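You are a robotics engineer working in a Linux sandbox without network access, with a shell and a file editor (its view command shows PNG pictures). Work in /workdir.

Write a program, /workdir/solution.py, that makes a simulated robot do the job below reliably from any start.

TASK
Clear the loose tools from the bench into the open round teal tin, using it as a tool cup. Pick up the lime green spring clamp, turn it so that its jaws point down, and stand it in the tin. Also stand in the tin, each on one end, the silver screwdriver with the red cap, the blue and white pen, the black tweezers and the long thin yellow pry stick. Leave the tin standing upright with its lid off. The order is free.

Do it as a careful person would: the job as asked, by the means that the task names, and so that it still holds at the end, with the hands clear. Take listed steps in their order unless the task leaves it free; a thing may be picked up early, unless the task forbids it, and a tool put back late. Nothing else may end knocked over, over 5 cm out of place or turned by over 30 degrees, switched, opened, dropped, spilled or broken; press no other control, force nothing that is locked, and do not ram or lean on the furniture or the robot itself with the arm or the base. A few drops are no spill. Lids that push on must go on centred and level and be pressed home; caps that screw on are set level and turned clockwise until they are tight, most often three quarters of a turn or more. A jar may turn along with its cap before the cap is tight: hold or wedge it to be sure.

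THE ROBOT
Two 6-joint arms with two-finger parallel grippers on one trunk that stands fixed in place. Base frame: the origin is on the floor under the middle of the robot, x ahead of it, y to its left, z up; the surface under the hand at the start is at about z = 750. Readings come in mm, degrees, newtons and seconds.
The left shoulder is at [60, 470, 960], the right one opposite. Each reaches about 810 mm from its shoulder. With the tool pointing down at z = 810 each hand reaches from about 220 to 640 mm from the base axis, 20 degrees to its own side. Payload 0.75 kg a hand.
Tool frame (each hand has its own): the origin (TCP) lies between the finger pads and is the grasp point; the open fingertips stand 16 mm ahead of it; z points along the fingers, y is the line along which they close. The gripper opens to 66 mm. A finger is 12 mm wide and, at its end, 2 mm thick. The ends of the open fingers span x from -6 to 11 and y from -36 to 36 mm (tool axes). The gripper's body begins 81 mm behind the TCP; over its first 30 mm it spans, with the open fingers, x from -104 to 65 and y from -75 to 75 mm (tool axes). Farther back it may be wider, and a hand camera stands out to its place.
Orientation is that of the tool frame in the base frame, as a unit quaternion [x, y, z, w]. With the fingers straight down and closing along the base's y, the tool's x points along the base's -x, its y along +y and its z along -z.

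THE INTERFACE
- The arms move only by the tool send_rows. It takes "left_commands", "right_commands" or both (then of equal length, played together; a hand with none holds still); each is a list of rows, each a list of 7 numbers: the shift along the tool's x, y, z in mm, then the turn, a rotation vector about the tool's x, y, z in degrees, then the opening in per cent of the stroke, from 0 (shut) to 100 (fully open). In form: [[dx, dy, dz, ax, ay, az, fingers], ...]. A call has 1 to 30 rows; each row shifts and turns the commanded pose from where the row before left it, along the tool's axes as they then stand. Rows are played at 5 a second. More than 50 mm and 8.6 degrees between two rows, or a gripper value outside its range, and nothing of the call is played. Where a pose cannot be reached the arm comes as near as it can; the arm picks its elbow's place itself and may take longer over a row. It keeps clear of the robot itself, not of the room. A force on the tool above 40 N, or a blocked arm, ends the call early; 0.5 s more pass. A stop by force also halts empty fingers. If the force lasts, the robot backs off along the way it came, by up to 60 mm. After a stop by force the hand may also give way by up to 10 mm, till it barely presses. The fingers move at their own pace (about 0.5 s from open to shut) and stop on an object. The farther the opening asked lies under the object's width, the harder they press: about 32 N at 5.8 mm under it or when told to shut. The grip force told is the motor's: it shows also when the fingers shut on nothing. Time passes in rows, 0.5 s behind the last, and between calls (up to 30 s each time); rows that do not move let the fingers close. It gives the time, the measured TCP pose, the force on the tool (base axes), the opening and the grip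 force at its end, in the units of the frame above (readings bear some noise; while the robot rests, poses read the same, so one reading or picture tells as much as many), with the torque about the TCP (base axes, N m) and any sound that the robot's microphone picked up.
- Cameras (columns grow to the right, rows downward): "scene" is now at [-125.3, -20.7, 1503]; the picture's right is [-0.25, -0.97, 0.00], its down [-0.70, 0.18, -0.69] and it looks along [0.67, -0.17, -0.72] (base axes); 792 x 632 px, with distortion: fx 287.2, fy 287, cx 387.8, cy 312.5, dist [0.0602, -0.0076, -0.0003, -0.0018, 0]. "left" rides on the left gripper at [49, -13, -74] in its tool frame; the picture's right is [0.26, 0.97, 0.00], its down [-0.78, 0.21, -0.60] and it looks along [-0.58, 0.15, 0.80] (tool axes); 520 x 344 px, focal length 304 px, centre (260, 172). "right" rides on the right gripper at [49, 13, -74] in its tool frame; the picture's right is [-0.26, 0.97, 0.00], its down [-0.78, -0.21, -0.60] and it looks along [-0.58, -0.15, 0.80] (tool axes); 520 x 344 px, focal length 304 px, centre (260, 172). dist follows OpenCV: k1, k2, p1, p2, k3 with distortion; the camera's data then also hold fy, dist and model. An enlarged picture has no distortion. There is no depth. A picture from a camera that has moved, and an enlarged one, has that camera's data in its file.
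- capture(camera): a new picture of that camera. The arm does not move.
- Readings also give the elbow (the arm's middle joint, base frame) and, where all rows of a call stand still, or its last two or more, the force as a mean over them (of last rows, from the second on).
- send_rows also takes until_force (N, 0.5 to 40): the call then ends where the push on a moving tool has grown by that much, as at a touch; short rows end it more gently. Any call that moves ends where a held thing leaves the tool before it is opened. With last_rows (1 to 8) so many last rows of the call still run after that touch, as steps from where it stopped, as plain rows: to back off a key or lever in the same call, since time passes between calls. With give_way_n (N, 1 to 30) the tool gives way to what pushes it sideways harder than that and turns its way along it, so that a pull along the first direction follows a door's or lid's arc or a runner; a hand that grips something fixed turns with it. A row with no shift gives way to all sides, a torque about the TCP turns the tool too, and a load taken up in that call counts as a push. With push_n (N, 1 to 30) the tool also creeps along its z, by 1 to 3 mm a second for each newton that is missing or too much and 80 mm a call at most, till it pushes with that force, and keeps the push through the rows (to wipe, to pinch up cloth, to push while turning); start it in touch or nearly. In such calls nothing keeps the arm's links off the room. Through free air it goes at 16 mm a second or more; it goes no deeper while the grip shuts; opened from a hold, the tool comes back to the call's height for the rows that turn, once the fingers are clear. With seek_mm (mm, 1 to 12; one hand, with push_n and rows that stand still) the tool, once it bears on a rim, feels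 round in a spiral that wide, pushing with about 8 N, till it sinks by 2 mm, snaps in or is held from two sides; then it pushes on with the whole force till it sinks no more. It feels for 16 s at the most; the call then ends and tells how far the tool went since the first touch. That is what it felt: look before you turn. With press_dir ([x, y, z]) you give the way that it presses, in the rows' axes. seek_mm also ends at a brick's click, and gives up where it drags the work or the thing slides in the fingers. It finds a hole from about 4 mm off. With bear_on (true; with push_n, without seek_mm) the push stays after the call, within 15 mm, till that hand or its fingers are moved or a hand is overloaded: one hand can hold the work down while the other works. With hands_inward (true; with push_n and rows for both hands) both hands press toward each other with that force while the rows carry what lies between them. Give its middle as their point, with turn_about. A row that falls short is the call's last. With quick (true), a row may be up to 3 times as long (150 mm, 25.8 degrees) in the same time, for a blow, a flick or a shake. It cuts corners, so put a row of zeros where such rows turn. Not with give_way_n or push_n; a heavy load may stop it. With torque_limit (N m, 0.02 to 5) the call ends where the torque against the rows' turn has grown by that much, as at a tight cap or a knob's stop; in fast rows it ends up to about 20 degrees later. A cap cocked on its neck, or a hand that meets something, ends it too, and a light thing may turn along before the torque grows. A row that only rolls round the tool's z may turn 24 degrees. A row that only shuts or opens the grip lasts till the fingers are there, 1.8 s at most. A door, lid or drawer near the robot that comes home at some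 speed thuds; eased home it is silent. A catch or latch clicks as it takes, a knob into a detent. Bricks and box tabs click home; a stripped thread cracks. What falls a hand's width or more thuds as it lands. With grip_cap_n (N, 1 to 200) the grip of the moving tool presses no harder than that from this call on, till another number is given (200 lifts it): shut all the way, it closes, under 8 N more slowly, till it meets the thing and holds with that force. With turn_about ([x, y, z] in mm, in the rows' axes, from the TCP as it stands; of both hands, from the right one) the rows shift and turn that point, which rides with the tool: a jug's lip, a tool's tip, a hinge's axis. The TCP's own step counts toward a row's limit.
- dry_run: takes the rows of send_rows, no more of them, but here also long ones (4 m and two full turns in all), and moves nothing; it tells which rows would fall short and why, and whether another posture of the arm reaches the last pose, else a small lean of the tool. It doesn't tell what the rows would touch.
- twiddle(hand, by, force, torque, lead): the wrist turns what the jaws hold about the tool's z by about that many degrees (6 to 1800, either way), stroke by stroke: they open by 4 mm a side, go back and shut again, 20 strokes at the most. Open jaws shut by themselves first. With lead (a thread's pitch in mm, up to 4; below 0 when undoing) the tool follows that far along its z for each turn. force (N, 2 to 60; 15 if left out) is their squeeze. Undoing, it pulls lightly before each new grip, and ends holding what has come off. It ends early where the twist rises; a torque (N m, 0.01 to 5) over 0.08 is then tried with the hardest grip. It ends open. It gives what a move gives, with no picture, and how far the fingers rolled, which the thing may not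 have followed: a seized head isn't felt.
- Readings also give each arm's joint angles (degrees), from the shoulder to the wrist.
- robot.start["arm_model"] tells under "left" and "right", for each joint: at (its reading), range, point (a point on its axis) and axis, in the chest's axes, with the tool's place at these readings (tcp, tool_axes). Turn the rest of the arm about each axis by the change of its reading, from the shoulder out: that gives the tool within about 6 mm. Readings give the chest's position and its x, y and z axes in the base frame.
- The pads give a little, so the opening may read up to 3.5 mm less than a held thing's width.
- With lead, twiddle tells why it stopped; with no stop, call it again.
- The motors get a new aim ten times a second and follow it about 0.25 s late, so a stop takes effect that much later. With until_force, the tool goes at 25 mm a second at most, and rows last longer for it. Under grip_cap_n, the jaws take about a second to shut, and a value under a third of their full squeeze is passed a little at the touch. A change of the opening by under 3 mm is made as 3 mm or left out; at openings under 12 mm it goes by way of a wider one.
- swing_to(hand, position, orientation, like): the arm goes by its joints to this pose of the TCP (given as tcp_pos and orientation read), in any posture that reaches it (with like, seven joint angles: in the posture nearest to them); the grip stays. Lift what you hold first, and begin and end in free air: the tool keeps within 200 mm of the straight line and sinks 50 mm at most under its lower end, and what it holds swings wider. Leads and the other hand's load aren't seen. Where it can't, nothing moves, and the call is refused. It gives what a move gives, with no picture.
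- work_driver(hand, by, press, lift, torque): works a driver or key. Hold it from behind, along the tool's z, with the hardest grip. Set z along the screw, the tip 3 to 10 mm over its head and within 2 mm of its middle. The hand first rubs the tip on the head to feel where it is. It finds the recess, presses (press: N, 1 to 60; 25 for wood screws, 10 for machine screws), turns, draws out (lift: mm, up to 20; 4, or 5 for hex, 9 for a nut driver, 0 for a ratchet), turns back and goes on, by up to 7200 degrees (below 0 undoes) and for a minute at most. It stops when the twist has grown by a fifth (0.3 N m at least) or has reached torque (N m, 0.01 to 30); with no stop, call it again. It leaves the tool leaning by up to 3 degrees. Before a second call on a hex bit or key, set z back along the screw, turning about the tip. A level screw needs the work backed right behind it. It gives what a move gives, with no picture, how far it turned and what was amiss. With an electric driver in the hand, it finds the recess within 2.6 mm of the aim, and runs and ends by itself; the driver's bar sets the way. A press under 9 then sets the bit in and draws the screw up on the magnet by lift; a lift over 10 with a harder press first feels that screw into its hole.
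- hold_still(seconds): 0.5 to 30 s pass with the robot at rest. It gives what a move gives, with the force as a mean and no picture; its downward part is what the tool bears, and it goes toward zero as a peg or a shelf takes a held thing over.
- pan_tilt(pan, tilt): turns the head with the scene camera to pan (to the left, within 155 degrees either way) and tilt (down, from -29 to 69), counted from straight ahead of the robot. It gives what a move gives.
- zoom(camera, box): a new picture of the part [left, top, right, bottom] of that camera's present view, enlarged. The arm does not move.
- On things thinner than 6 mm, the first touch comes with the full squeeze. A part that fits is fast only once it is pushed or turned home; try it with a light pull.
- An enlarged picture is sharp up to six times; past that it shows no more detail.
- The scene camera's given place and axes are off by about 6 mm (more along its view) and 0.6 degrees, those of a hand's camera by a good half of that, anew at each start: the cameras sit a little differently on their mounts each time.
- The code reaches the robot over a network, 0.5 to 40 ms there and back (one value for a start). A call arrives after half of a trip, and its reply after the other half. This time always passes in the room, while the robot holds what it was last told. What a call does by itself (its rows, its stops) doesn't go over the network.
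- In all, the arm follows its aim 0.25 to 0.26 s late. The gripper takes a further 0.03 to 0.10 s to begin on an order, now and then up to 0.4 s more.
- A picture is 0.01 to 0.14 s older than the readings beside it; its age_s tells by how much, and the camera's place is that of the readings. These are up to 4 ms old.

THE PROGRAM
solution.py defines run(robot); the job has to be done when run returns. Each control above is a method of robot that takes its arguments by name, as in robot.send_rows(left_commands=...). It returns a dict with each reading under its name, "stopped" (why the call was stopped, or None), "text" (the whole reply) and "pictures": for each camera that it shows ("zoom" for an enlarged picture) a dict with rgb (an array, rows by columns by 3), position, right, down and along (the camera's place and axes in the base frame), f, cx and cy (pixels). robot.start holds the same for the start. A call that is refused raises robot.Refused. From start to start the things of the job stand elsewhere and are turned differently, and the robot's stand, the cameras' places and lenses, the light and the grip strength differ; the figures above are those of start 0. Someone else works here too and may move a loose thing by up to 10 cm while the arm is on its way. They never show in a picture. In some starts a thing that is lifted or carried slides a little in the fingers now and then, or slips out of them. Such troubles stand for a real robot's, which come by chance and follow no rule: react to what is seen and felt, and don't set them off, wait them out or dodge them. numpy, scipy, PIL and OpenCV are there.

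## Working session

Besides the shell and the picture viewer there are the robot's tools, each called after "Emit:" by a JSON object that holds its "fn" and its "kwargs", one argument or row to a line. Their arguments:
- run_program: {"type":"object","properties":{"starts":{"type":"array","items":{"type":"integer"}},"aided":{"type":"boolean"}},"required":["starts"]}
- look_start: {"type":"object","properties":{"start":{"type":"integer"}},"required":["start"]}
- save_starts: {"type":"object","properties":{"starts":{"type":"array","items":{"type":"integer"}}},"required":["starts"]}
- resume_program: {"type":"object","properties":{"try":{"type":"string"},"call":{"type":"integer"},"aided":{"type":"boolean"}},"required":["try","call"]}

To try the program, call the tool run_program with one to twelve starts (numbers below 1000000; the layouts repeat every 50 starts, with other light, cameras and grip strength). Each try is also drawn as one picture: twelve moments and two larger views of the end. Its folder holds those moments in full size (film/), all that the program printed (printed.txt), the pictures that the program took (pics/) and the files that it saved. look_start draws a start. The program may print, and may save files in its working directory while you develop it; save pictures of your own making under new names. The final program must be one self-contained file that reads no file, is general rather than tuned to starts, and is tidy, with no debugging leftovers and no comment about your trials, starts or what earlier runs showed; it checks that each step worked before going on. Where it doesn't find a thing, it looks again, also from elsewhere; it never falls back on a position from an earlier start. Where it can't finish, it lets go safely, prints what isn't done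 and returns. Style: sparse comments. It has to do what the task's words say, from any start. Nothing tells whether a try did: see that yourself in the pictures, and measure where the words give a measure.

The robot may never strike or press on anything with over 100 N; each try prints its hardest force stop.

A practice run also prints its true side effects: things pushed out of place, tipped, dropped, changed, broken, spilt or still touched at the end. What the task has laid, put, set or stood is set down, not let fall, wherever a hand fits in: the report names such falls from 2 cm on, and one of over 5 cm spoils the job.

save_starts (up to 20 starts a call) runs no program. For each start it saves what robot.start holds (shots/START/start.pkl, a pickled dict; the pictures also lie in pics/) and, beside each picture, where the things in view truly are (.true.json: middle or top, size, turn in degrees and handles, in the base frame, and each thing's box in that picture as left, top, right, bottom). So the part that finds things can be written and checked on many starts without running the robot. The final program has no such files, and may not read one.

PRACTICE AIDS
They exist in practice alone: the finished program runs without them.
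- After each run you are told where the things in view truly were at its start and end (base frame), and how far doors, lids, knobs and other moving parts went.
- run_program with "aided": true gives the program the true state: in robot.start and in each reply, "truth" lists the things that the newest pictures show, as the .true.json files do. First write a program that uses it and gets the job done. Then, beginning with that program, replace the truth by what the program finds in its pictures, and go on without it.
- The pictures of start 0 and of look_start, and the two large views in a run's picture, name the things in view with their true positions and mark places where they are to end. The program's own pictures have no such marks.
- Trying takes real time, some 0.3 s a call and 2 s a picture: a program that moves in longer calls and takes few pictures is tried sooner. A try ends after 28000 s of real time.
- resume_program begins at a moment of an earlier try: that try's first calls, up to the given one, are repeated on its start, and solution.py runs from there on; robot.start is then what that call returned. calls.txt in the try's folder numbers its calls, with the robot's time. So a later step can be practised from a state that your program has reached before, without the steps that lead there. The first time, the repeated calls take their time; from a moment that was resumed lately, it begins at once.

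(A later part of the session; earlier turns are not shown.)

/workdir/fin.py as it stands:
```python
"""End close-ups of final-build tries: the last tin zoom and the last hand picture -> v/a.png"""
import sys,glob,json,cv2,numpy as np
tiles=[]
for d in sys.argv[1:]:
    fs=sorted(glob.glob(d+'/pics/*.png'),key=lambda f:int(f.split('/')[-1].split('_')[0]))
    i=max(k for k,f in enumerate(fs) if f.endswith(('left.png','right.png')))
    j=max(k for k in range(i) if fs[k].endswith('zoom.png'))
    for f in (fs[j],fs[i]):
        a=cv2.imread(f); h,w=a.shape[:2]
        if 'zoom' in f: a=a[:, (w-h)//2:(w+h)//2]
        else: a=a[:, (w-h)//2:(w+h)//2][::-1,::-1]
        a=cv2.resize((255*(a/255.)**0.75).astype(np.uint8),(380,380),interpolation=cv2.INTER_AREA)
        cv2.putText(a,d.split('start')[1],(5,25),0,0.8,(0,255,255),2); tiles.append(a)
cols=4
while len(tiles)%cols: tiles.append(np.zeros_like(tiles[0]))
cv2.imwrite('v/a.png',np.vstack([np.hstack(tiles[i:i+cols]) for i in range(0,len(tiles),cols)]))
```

Emit:
{"fn": "run_program", "kwargs": {
  "starts": [34,35,36,37,38,39]
}}

```text
start 34: the program ran to its end; ended at 487 s after 414 calls; force stops 0; side effects: none; picture: runs/040_start34/film.png
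truly, at the start (base frame, mm): lime spring clamp middle [528.0, -38.0, 755.0], turned 115.0 degrees; teal tin top [386.0, 35.0, 754.0], turned 172.0 degrees; red capped screwdriver middle [401.0, 186.0, 755.0], turned 66.0 degrees; blue pen middle [480.0, -186.0, 755.0], turned -155.0 degrees; black tweezers middle [523.0, 179.0, 754.0], turned -32.0 degrees; yellow pry stick middle [374.0, 319.0, 752.0], turned 124.0 degrees; teal tin middle [386.0, 35.0, 781.0], turned 172.0 degrees; red capped screwdriver swivel middle [427.0, 245.0, 755.0], turned to -0.0 degrees (shut 0.0, open 360.0); teal tin lid middle [500.0, 330.0, 755.0], turned -90.0 degrees; clamp arm middle [543.0, -31.0, 755.0], turned to -0.0 degrees (shut 0.0, open 28.0); test button middle [595.0, -25.0, 773.0], slid to -0.0 (shut 0.0, open 2.0); glue brush middle [570.0, -112.0, 754.0], turned -90.0 degrees; black tweezers leg middle [521.0, 175.0, 754.0], turned to -0.0 degrees (shut 0.0, open 4.0); heating plate switch middle [613.0, 260.0, 782.0], turned to -9.0 degrees (shut -9.0, open 9.0); shielded earpiece speaker middle [597.0, 330.0, 754.0], turned -88.0 degrees; speaker tester middle [625.0, 5.0, 763.0], turned -90.0 degrees
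truly, at the end (base frame, mm): lime spring clamp middle [400.0, 25.0, 793.0], turned -91.0 degrees; teal tin top [387.0, 36.0, 754.0], turned 172.0 degrees; red capped screwdriver middle [381.0, 48.0, 802.0], turned 81.0 degrees; blue pen middle [369.0, 21.0, 820.0], turned -94.0 degrees; black tweezers middle [399.0, 44.0, 801.0], turned 175.0 degrees; yellow pry stick middle [406.0, 31.0, 807.0], turned 151.0 degrees; squeezed glue tube middle [448.0, 594.0, 757.0], turned -90.0 degrees; teal tin lid middle [500.0, 330.0, 755.0], turned -90.0 degrees; pink pick middle [542.0, 620.0, 761.0], turned -28.0 degrees; right white box middle [542.0, 631.0, 778.0], turned -93.0 degrees; blue test board middle [573.0, 494.0, 757.0], turned -45.0 degrees; curing button middle [620.0, -490.0, 813.0], slid to -0.0 (shut 0.0, open 2.0); removed phone display middle [574.0, 669.0, 807.0], turned -128.0 degrees; white film scrap middle [472.0, 740.0, 763.0], turned -60.0 degrees; large foam tray middle [471.0, 748.0, 761.0], turned -95.0 degrees; glue pot lid middle [588.0, -353.0, 766.0], turned -90.0 degrees
truly, parts that move: red capped screwdriver swivel turns from 0 (shut) to 360 (open) degrees: -0 at the start, -31.2 to 1.1 on the way, -31.2 at the end; clamp arm turns from 0 (shut) to 28 (open) degrees: -0 at the start, -0 to 28 on the way, -0 at the end; test button slides from 0 (shut) to 2 (open) mm: -0 at the start, -0 to -0 on the way, -0 at the end; black tweezers leg turns from 0 (shut) to 4 (open) degrees: -0 at the start, -0 to 3.9 on the way, -0 at the end; heating plate switch turns from -9 (shut) to 9 (open) degrees: -9 at the start, -9 to -9 on the way, -9 at the end; curing button slides from 0 (shut) to 2 (open) mm: -0 at the start, -0 to -0 on the way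, -0 at the end; heat dial turns from 0 (shut) to 180 (open) degrees: 0 at the start, 0 to 0 on the way, 0 at the end; cleaner start button slides from 0 (shut) to 2 (open) mm: -0 at the start, -0 to -0 on the way, -0 at the end

start 35: the program ran to its end; ended at 456 s after 414 calls; force stops 0; side effects: none; picture: runs/040_start35/film.png
truly, at the start (base frame, mm): lime spring clamp middle [495.0, -100.0, 755.0], turned 112.0 degrees; teal tin top [490.0, 54.0, 754.0], turned -35.0 degrees; red capped screwdriver middle [449.0, 159.0, 755.0], turned -178.0 degrees; blue pen middle [371.0, -239.0, 755.0], turned 102.0 degrees; black tweezers middle [580.0, 232.0, 754.0], turned -167.0 degrees; yellow pry stick middle [420.0, 212.0, 752.0], turned -30.0 degrees; red capped screwdriver swivel middle [384.0, 157.0, 755.0], turned to -0.0 degrees (shut 0.0, open 360.0); teal tin middle [490.0, 54.0, 781.0], turned -35.0 degrees; clamp arm middle [510.0, -94.0, 755.0], turned to -0.0 degrees (shut 0.0, open 28.0); black tweezers leg middle [579.0, 236.0, 754.0], turned to -0.0 degrees (shut 0.0, open 4.0); teal tin lid middle [550.0, 330.0, 755.0], turned -90.0 degrees; heat dial middle [653.0, 114.0, 779.0], turned to 0.0 degrees (shut 0.0, open 180.0)
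truly, at the end (base frame, mm): lime spring clamp middle [486.0, 62.0, 790.0], turned 89.0 degrees; teal tin top [491.0, 54.0, 754.0], turned -36.0 degrees; red capped screwdriver middle [502.0, 56.0, 809.0], turned 85.0 degrees; blue pen middle [474.0, 43.0, 811.0], turned 73.0 degrees; black tweezers middle [500.0, 43.0, 800.0], turned -23.0 degrees; yellow pry stick middle [499.0, 34.0, 808.0], turned 155.0 degrees; squeezed glue tube middle [498.0, 594.0, 757.0], turned -90.0 degrees; teal tin lid middle [550.0, 330.0, 755.0], turned -90.0 degrees; pink pick middle [592.0, 620.0, 761.0], turned -28.0 degrees; right white box middle [592.0, 632.0, 778.0], turned -93.0 degrees; blue test board middle [623.0, 494.0, 757.0], turned -44.0 degrees; white film scrap middle [521.0, 740.0, 763.0], turned -60.0 degrees; curing button middle [670.0, -490.0, 813.0], slid to -0.0 (shut 0.0, open 2.0); large foam tray middle [521.0, 749.0, 761.0], turned -95.0 degrees; removed phone display middle [624.0, 669.0, 807.0], turned -128.0 degrees; white tablet frame middle [511.0, 753.0, 753.0], turned -96.0 degrees
truly, parts that move: red capped screwdriver swivel turns from 0 (shut) to 360 (open) degrees: -0 at the start, -37.7 to 19.8 on the way, -12.8 at the end; clamp arm turns from 0 (shut) to 28 (open) degrees: -0 at the start, -0 to 28 on the way, -0 at the end; black tweezers leg turns from 0 (shut) to 4 (open) degrees: -0 at the start, -0 to 3.9 on the way, -0 at the end; heat dial turns from 0 (shut) to 180 (open) degrees: 0 at the start, 0 to 0 on the way, 0 at the end; curing button slides from 0 (shut) to 2 (open) mm: -0 at the start, -0 to -0 on the way, -0 at the end; test button slides from 0 (shut) to 2 (open) mm: -0 at the start, -0 to -0 on the way, -0 at the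 end; heating plate switch turns from -9 (shut) to 9 (open) degrees: -9 at the start, -9 to -9 on the way, -9 at the end; cleaner start button slides from 0 (shut) to 2 (open) mm: -0 at the start, -0 to -0 on the way, -0 at the end

start 36: the program ran to its end; ended at 627 s after 527 calls; force stops 0; side effects: none; picture: runs/040_start36/film.png
truly, at the start (base frame, mm): lime spring clamp middle [540.0, 24.0, 755.0], turned 3.0 degrees; teal tin top [532.0, 125.0, 754.0], turned 99.0 degrees; red capped screwdriver middle [423.0, 63.0, 755.0], turned -85.0 degrees; blue pen middle [509.0, -79.0, 755.0], turned -95.0 degrees; black tweezers middle [648.0, 225.0, 754.0], turned -124.0 degrees; yellow pry stick middle [425.0, 341.0, 752.0], turned -91.0 degrees; red capped screwdriver swivel middle [428.0, -1.0, 755.0], turned to -0.0 degrees (shut 0.0, open 360.0); teal tin middle [532.0, 125.0, 781.0], turned 99.0 degrees; clamp arm middle [541.0, 8.0, 755.0], turned to -0.0 degrees (shut 0.0, open 28.0); teal tin lid middle [600.0, 380.0, 755.0], turned -90.0 degrees; black tweezers leg middle [644.0, 227.0, 754.0], turned to -0.0 degrees (shut 0.0, open 4.0); heating plate switch middle [713.0, 310.0, 782.0], turned to -9.0 degrees (shut -9.0, open 9.0); heat dial middle [703.0, 164.0, 779.0], turned to 0.0 degrees (shut 0.0, open 180.0); glue brush middle [670.0, -62.0, 754.0], turned -90.0 degrees; shielded earpiece speaker middle [697.0, 380.0, 754.0], turned -88.0 degrees
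truly, at the end (base frame, mm): lime spring clamp middle [543.0, 117.0, 792.0], turned -60.0 degrees; teal tin top [532.0, 124.0, 754.0], turned 100.0 degrees; red capped screwdriver middle [546.0, 133.0, 804.0], turned -15.0 degrees; blue pen middle [513.0, 134.0, 813.0], turned -73.0 degrees; black tweezers middle [544.0, 123.0, 799.0], turned 169.0 degrees; yellow pry stick middle [539.0, 121.0, 807.0], turned -12.0 degrees; squeezed glue tube middle [548.0, 644.0, 757.0], turned -90.0 degrees; teal tin lid middle [600.0, 380.0, 755.0], turned -90.0 degrees
truly, parts that move: red capped screwdriver swivel turns from 0 (shut) to 360 (open) degrees: -0 at the start, -10.7 to 0.3 on the way, 0.3 at the end; clamp arm turns from 0 (shut) to 28 (open) degrees: -0 at the start, -0 to 28 on the way, -0 at the end; black tweezers leg turns from 0 (shut) to 4 (open) degrees: -0 at the start, -0 to 3.9 on the way, -0 at the end; heating plate switch turns from -9 (shut) to 9 (open) degrees: -9 at the start, -9 to -9 on the way, -9 at the end; heat dial turns from 0 (shut) to 180 (open) degrees: 0 at the start, 0 to 0 on the way, 0 at the end; test button slides from 0 (shut) to 2 (open) mm: -0 at the start, -0 to -0 on the way, -0 at the end

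start 37: the program ran to its end; ended at 552 s after 459 calls; force stops 0; side effects: none; picture: runs/040_start37/film.png
truly, at the start (base frame, mm): lime spring clamp middle [472.0, -37.0, 755.0], turned -122.0 degrees; teal tin top [547.0, 179.0, 754.0], turned -170.0 degrees; red capped screwdriver middle [409.0, -31.0, 755.0], turned 93.0 degrees; blue pen middle [559.0, -90.0, 755.0], turned 88.0 degrees; black tweezers middle [467.0, 95.0, 754.0], turned -108.0 degrees; yellow pry stick middle [407.0, 306.0, 752.0], turned 89.0 degrees; black tweezers leg middle [463.0, 97.0, 754.0], turned to -0.0 degrees (shut 0.0, open 4.0); teal tin middle [547.0, 179.0, 781.0], turned -170.0 degrees; red capped screwdriver swivel middle [406.0, 34.0, 755.0], turned to -0.0 degrees (shut 0.0, open 360.0); teal tin lid middle [550.0, 330.0, 755.0], turned -90.0 degrees; clamp arm middle [459.0, -28.0, 755.0], turned to -0.0 degrees (shut 0.0, open 28.0); heat dial middle [653.0, 114.0, 779.0], turned to 0.0 degrees (shut 0.0, open 180.0); heating plate switch middle [663.0, 260.0, 782.0], turned to -9.0 degrees (shut -9.0, open 9.0); shielded earpiece speaker middle [647.0, 330.0, 754.0], turned -88.0 degrees; test button middle [645.0, -25.0, 773.0], slid to -0.0 (shut 0.0, open 2.0); clear mixed flex bag middle [673.0, 332.0, 754.0]
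truly, at the end (base frame, mm): lime spring clamp middle [565.0, 176.0, 792.0], turned -61.0 degrees; teal tin top [550.0, 177.0, 754.0], turned -165.0 degrees; red capped screwdriver middle [543.0, 161.0, 805.0], turned -76.0 degrees; blue pen middle [530.0, 189.0, 817.0], turned -86.0 degrees; black tweezers middle [566.0, 185.0, 801.0], turned -22.0 degrees; yellow pry stick middle [561.0, 194.0, 805.0], turned 12.0 degrees; squeezed glue tube middle [498.0, 594.0, 757.0], turned -90.0 degrees; teal tin lid middle [550.0, 330.0, 755.0], turned -90.0 degrees; pink pick middle [592.0, 620.0, 761.0], turned -28.0 degrees; right white box middle [592.0, 632.0, 778.0], turned -93.0 degrees; blue test board middle [623.0, 494.0, 757.0], turned -44.0 degrees; white film scrap middle [521.0, 740.0, 763.0], turned -60.0 degrees; curing button middle [670.0, -490.0, 813.0], slid to -0.0 (shut 0.0, open 2.0); large foam tray middle [521.0, 749.0, 761.0], turned -95.0 degrees; removed phone display middle [624.0, 669.0, 807.0], turned -128.0 degrees; white tablet frame middle [511.0, 753.0, 753.0], turned -96.0 degrees
truly, parts that move: black tweezers leg turns from 0 (shut) to 4 (open) degrees: -0 at the start, -0 to 3.9 on the way, -0 at the end; red capped screwdriver swivel turns from 0 (shut) to 360 (open) degrees: -0 at the start, -1.4 to 0.3 on the way, -1.4 at the end; clamp arm turns from 0 (shut) to 28 (open) degrees: -0 at the start, -0 to 28 on the way, -0 at the end; heat dial turns from 0 (shut) to 180 (open) degrees: 0 at the start, 0 to 0 on the way, 0 at the end; heating plate switch turns from -9 (shut) to 9 (open) degrees: -9 at the start, -9 to -9 on the way, -9 at the end; test button slides from 0 (shut) to 2 (open) mm: -0 at the start, -0 to -0 on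 the way, -0 at the end; curing button slides from 0 (shut) to 2 (open) mm: -0 at the start, -0 to -0 on the way, -0 at the end; cleaner start button slides from 0 (shut) to 2 (open) mm: -0 at the start, -0 to -0 on the way, -0 at the end

start 38: the program ran to its end; ended at 423 s after 362 calls; force stops 0; side effects: none; picture: runs/040_start38/film.png
truly, at the start (base frame, mm): lime spring clamp middle [552.0, -114.0, 755.0], turned 180.0 degrees; teal tin top [496.0, 29.0, 754.0], turned 16.0 degrees; red capped screwdriver middle [435.0, 187.0, 755.0], turned -98.0 degrees; blue pen middle [445.0, -194.0, 755.0], turned 53.0 degrees; black tweezers middle [562.0, 216.0, 754.0], turned 29.0 degrees; yellow pry stick middle [478.0, 283.0, 752.0], turned 103.0 degrees; black tweezers leg middle [564.0, 212.0, 754.0], turned to -0.0 degrees (shut 0.0, open 4.0); teal tin lid middle [550.0, 380.0, 755.0], turned -90.0 degrees; heating plate switch middle [663.0, 310.0, 782.0], turned to -9.0 degrees (shut -9.0, open 9.0); teal tin middle [496.0, 29.0, 781.0], turned 16.0 degrees; heat dial middle [653.0, 164.0, 779.0], turned to 0.0 degrees (shut 0.0, open 180.0); shielded earpiece speaker middle [647.0, 380.0, 754.0], turned -88.0 degrees; clear mixed flex bag middle [673.0, 382.0, 754.0]; slim earpiece speaker middle [675.0, 381.0, 753.0], turned -91.0 degrees; heating plate middle [735.0, 230.0, 784.0], turned -90.0 degrees; clamp arm middle [552.0, -98.0, 755.0], turned to -0.0 degrees (shut 0.0, open 28.0)
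truly, at the end (base frame, mm): lime spring clamp middle [495.0, 44.0, 791.0], turned 93.0 degrees; teal tin top [496.0, 30.0, 754.0], turned 15.0 degrees; red capped screwdriver middle [507.0, 21.0, 802.0], turned -13.0 degrees; blue pen middle [482.0, 13.0, 812.0], turned -95.0 degrees; black tweezers middle [497.0, 9.0, 808.0], turned 122.0 degrees; yellow pry stick middle [513.0, 30.0, 804.0], turned 2.0 degrees; squeezed glue tube middle [498.0, 644.0, 757.0], turned -90.0 degrees; teal tin lid middle [550.0, 380.0, 755.0], turned -90.0 degrees; blue test board middle [623.0, 544.0, 757.0], turned -45.0 degrees; curing button middle [670.0, -440.0, 813.0], slid to -0.0 (shut 0.0, open 2.0); pink pick middle [592.0, 670.0, 761.0], turned -28.0 degrees; right white box middle [592.0, 681.0, 778.0], turned -93.0 degrees; shielded earpiece speaker middle [647.0, 380.0, 754.0], turned -88.0 degrees; removed phone display middle [624.0, 719.0, 807.0], turned -128.0 degrees; glue pot lid middle [638.0, -303.0, 766.0], turned -90.0 degrees
truly, parts that move: black tweezers leg turns from 0 (shut) to 4 (open) degrees: -0 at the start, -0 to 3.9 on the way, -0 at the end; heating plate switch turns from -9 (shut) to 9 (open) degrees: -9 at the start, -9 to -9 on the way, -9 at the end; heat dial turns from 0 (shut) to 180 (open) degrees: 0 at the start, 0 to 0 on the way, 0 at the end; clamp arm turns from 0 (shut) to 28 (open) degrees: -0 at the start, -0 to 28 on the way, -0 at the end; curing button slides from 0 (shut) to 2 (open) mm: -0 at the start, -0 to -0 on the way, -0 at the end; test button slides from 0 (shut) to 2 (open) mm: -0 at the start, -0 to -0 on the way, -0 at the end; cleaner start button slides from 0 (shut) to 2 (open) mm: -0 at the start, -0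 to -0 on the way, -0 at the end; red capped screwdriver swivel turns from 0 (shut) to 360 (open) degrees: -0 at the start, -0.8 to -0 on the way, -0.8 at the end

start 39: the program ran to its end; ended at 526 s after 458 calls; force stops 0; side effects: none; picture: runs/040_start39/film.png
truly, at the start (base frame, mm): lime spring clamp middle [527.0, -14.0, 755.0], turned -30.0 degrees; teal tin top [510.0, 82.0, 754.0], turned 9.0 degrees; red capped screwdriver middle [390.0, -20.0, 755.0], turned 25.0 degrees; blue pen middle [541.0, -121.0, 755.0], turned -127.0 degrees; black tweezers middle [486.0, 239.0, 754.0], turned 61.0 degrees; yellow pry stick middle [448.0, 375.0, 752.0], turned -114.0 degrees; black tweezers leg middle [490.0, 237.0, 754.0], turned to -0.0 degrees (shut 0.0, open 4.0); red capped screwdriver swivel middle [449.0, 7.0, 755.0], turned to -0.0 degrees (shut 0.0, open 360.0); clamp arm middle [520.0, -28.0, 755.0], turned to -0.0 degrees (shut 0.0, open 28.0); teal tin lid middle [550.0, 380.0, 755.0], turned -90.0 degrees; teal tin middle [510.0, 82.0, 781.0], turned 9.0 degrees; heating plate switch middle [663.0, 310.0, 782.0], turned to -9.0 degrees (shut -9.0, open 9.0); glue brush middle [620.0, -62.0, 754.0], turned -90.0 degrees; heat dial middle [653.0, 164.0, 779.0], turned to 0.0 degrees (shut 0.0, open 180.0); shielded earpiece speaker middle [647.0, 380.0, 754.0], turned -88.0 degrees; test button middle [645.0, 25.0, 773.0], slid to -0.0 (shut 0.0, open 2.0)
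truly, at the end (base frame, mm): lime spring clamp middle [501.0, 95.0, 792.0], turned 78.0 degrees; teal tin top [510.0, 83.0, 754.0], turned 10.0 degrees; red capped screwdriver middle [514.0, 78.0, 811.0], turned 94.0 degrees; blue pen middle [533.0, 83.0, 821.0], turned 48.0 degrees; black tweezers middle [522.0, 85.0, 798.0], turned 31.0 degrees; yellow pry stick middle [514.0, 64.0, 805.0], turned -36.0 degrees; squeezed glue tube middle [498.0, 644.0, 757.0], turned -90.0 degrees; teal tin lid middle [550.0, 380.0, 755.0], turned -90.0 degrees; blue test board middle [623.0, 544.0, 757.0], turned -45.0 degrees; pink pick middle [592.0, 670.0, 761.0], turned -28.0 degrees; right white box middle [592.0, 681.0, 778.0], turned -93.0 degrees; curing button middle [670.0, -440.0, 813.0], slid to -0.0 (shut 0.0, open 2.0); shielded earpiece speaker middle [647.0, 380.0, 754.0], turned -88.0 degrees; removed phone display middle [624.0, 719.0, 807.0], turned -128.0 degrees
truly, parts that move: black tweezers leg turns from 0 (shut) to 4 (open) degrees: -0 at the start, -0 to 3.9 on the way, -0 at the end; red capped screwdriver swivel turns from 0 (shut) to 360 (open) degrees: -0 at the start, -81.8 to 6.6 on the way, -50.3 at the end; clamp arm turns from 0 (shut) to 28 (open) degrees: -0 at the start, -0 to 28 on the way, -0 at the end; heating plate switch turns from -9 (shut) to 9 (open) degrees: -9 at the start, -9 to -9 on the way, -9 at the end; heat dial turns from 0 (shut) to 180 (open) degrees: 0 at the start, 0 to 0 on the way, 0 at the end; test button slides from 0 (shut) to 2 (open) mm: -0 at the start, -0 to -0 on the way, -0 at the end; curing button slides from 0 (shut) to 2 (open) mm: -0 at the start, -0 to -0 on the way, -0 at the end; cleaner start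 button slides from 0 (shut) to 2 (open) mm: -0 at the start, -0 to -0 on the way, -0 at the end
```

```bash
cd /workdir && cmp solution.py final_040.py && echo same; for d in runs/040_*; do echo "$d: $(cat $d/printed.txt)"; done; python fin.py runs/040_*
```

```text
same
runs/040_start34: 
runs/040_start35: 
runs/040_start36: 
runs/040_start37: 
runs/040_start38: 
runs/040_start39: 
```

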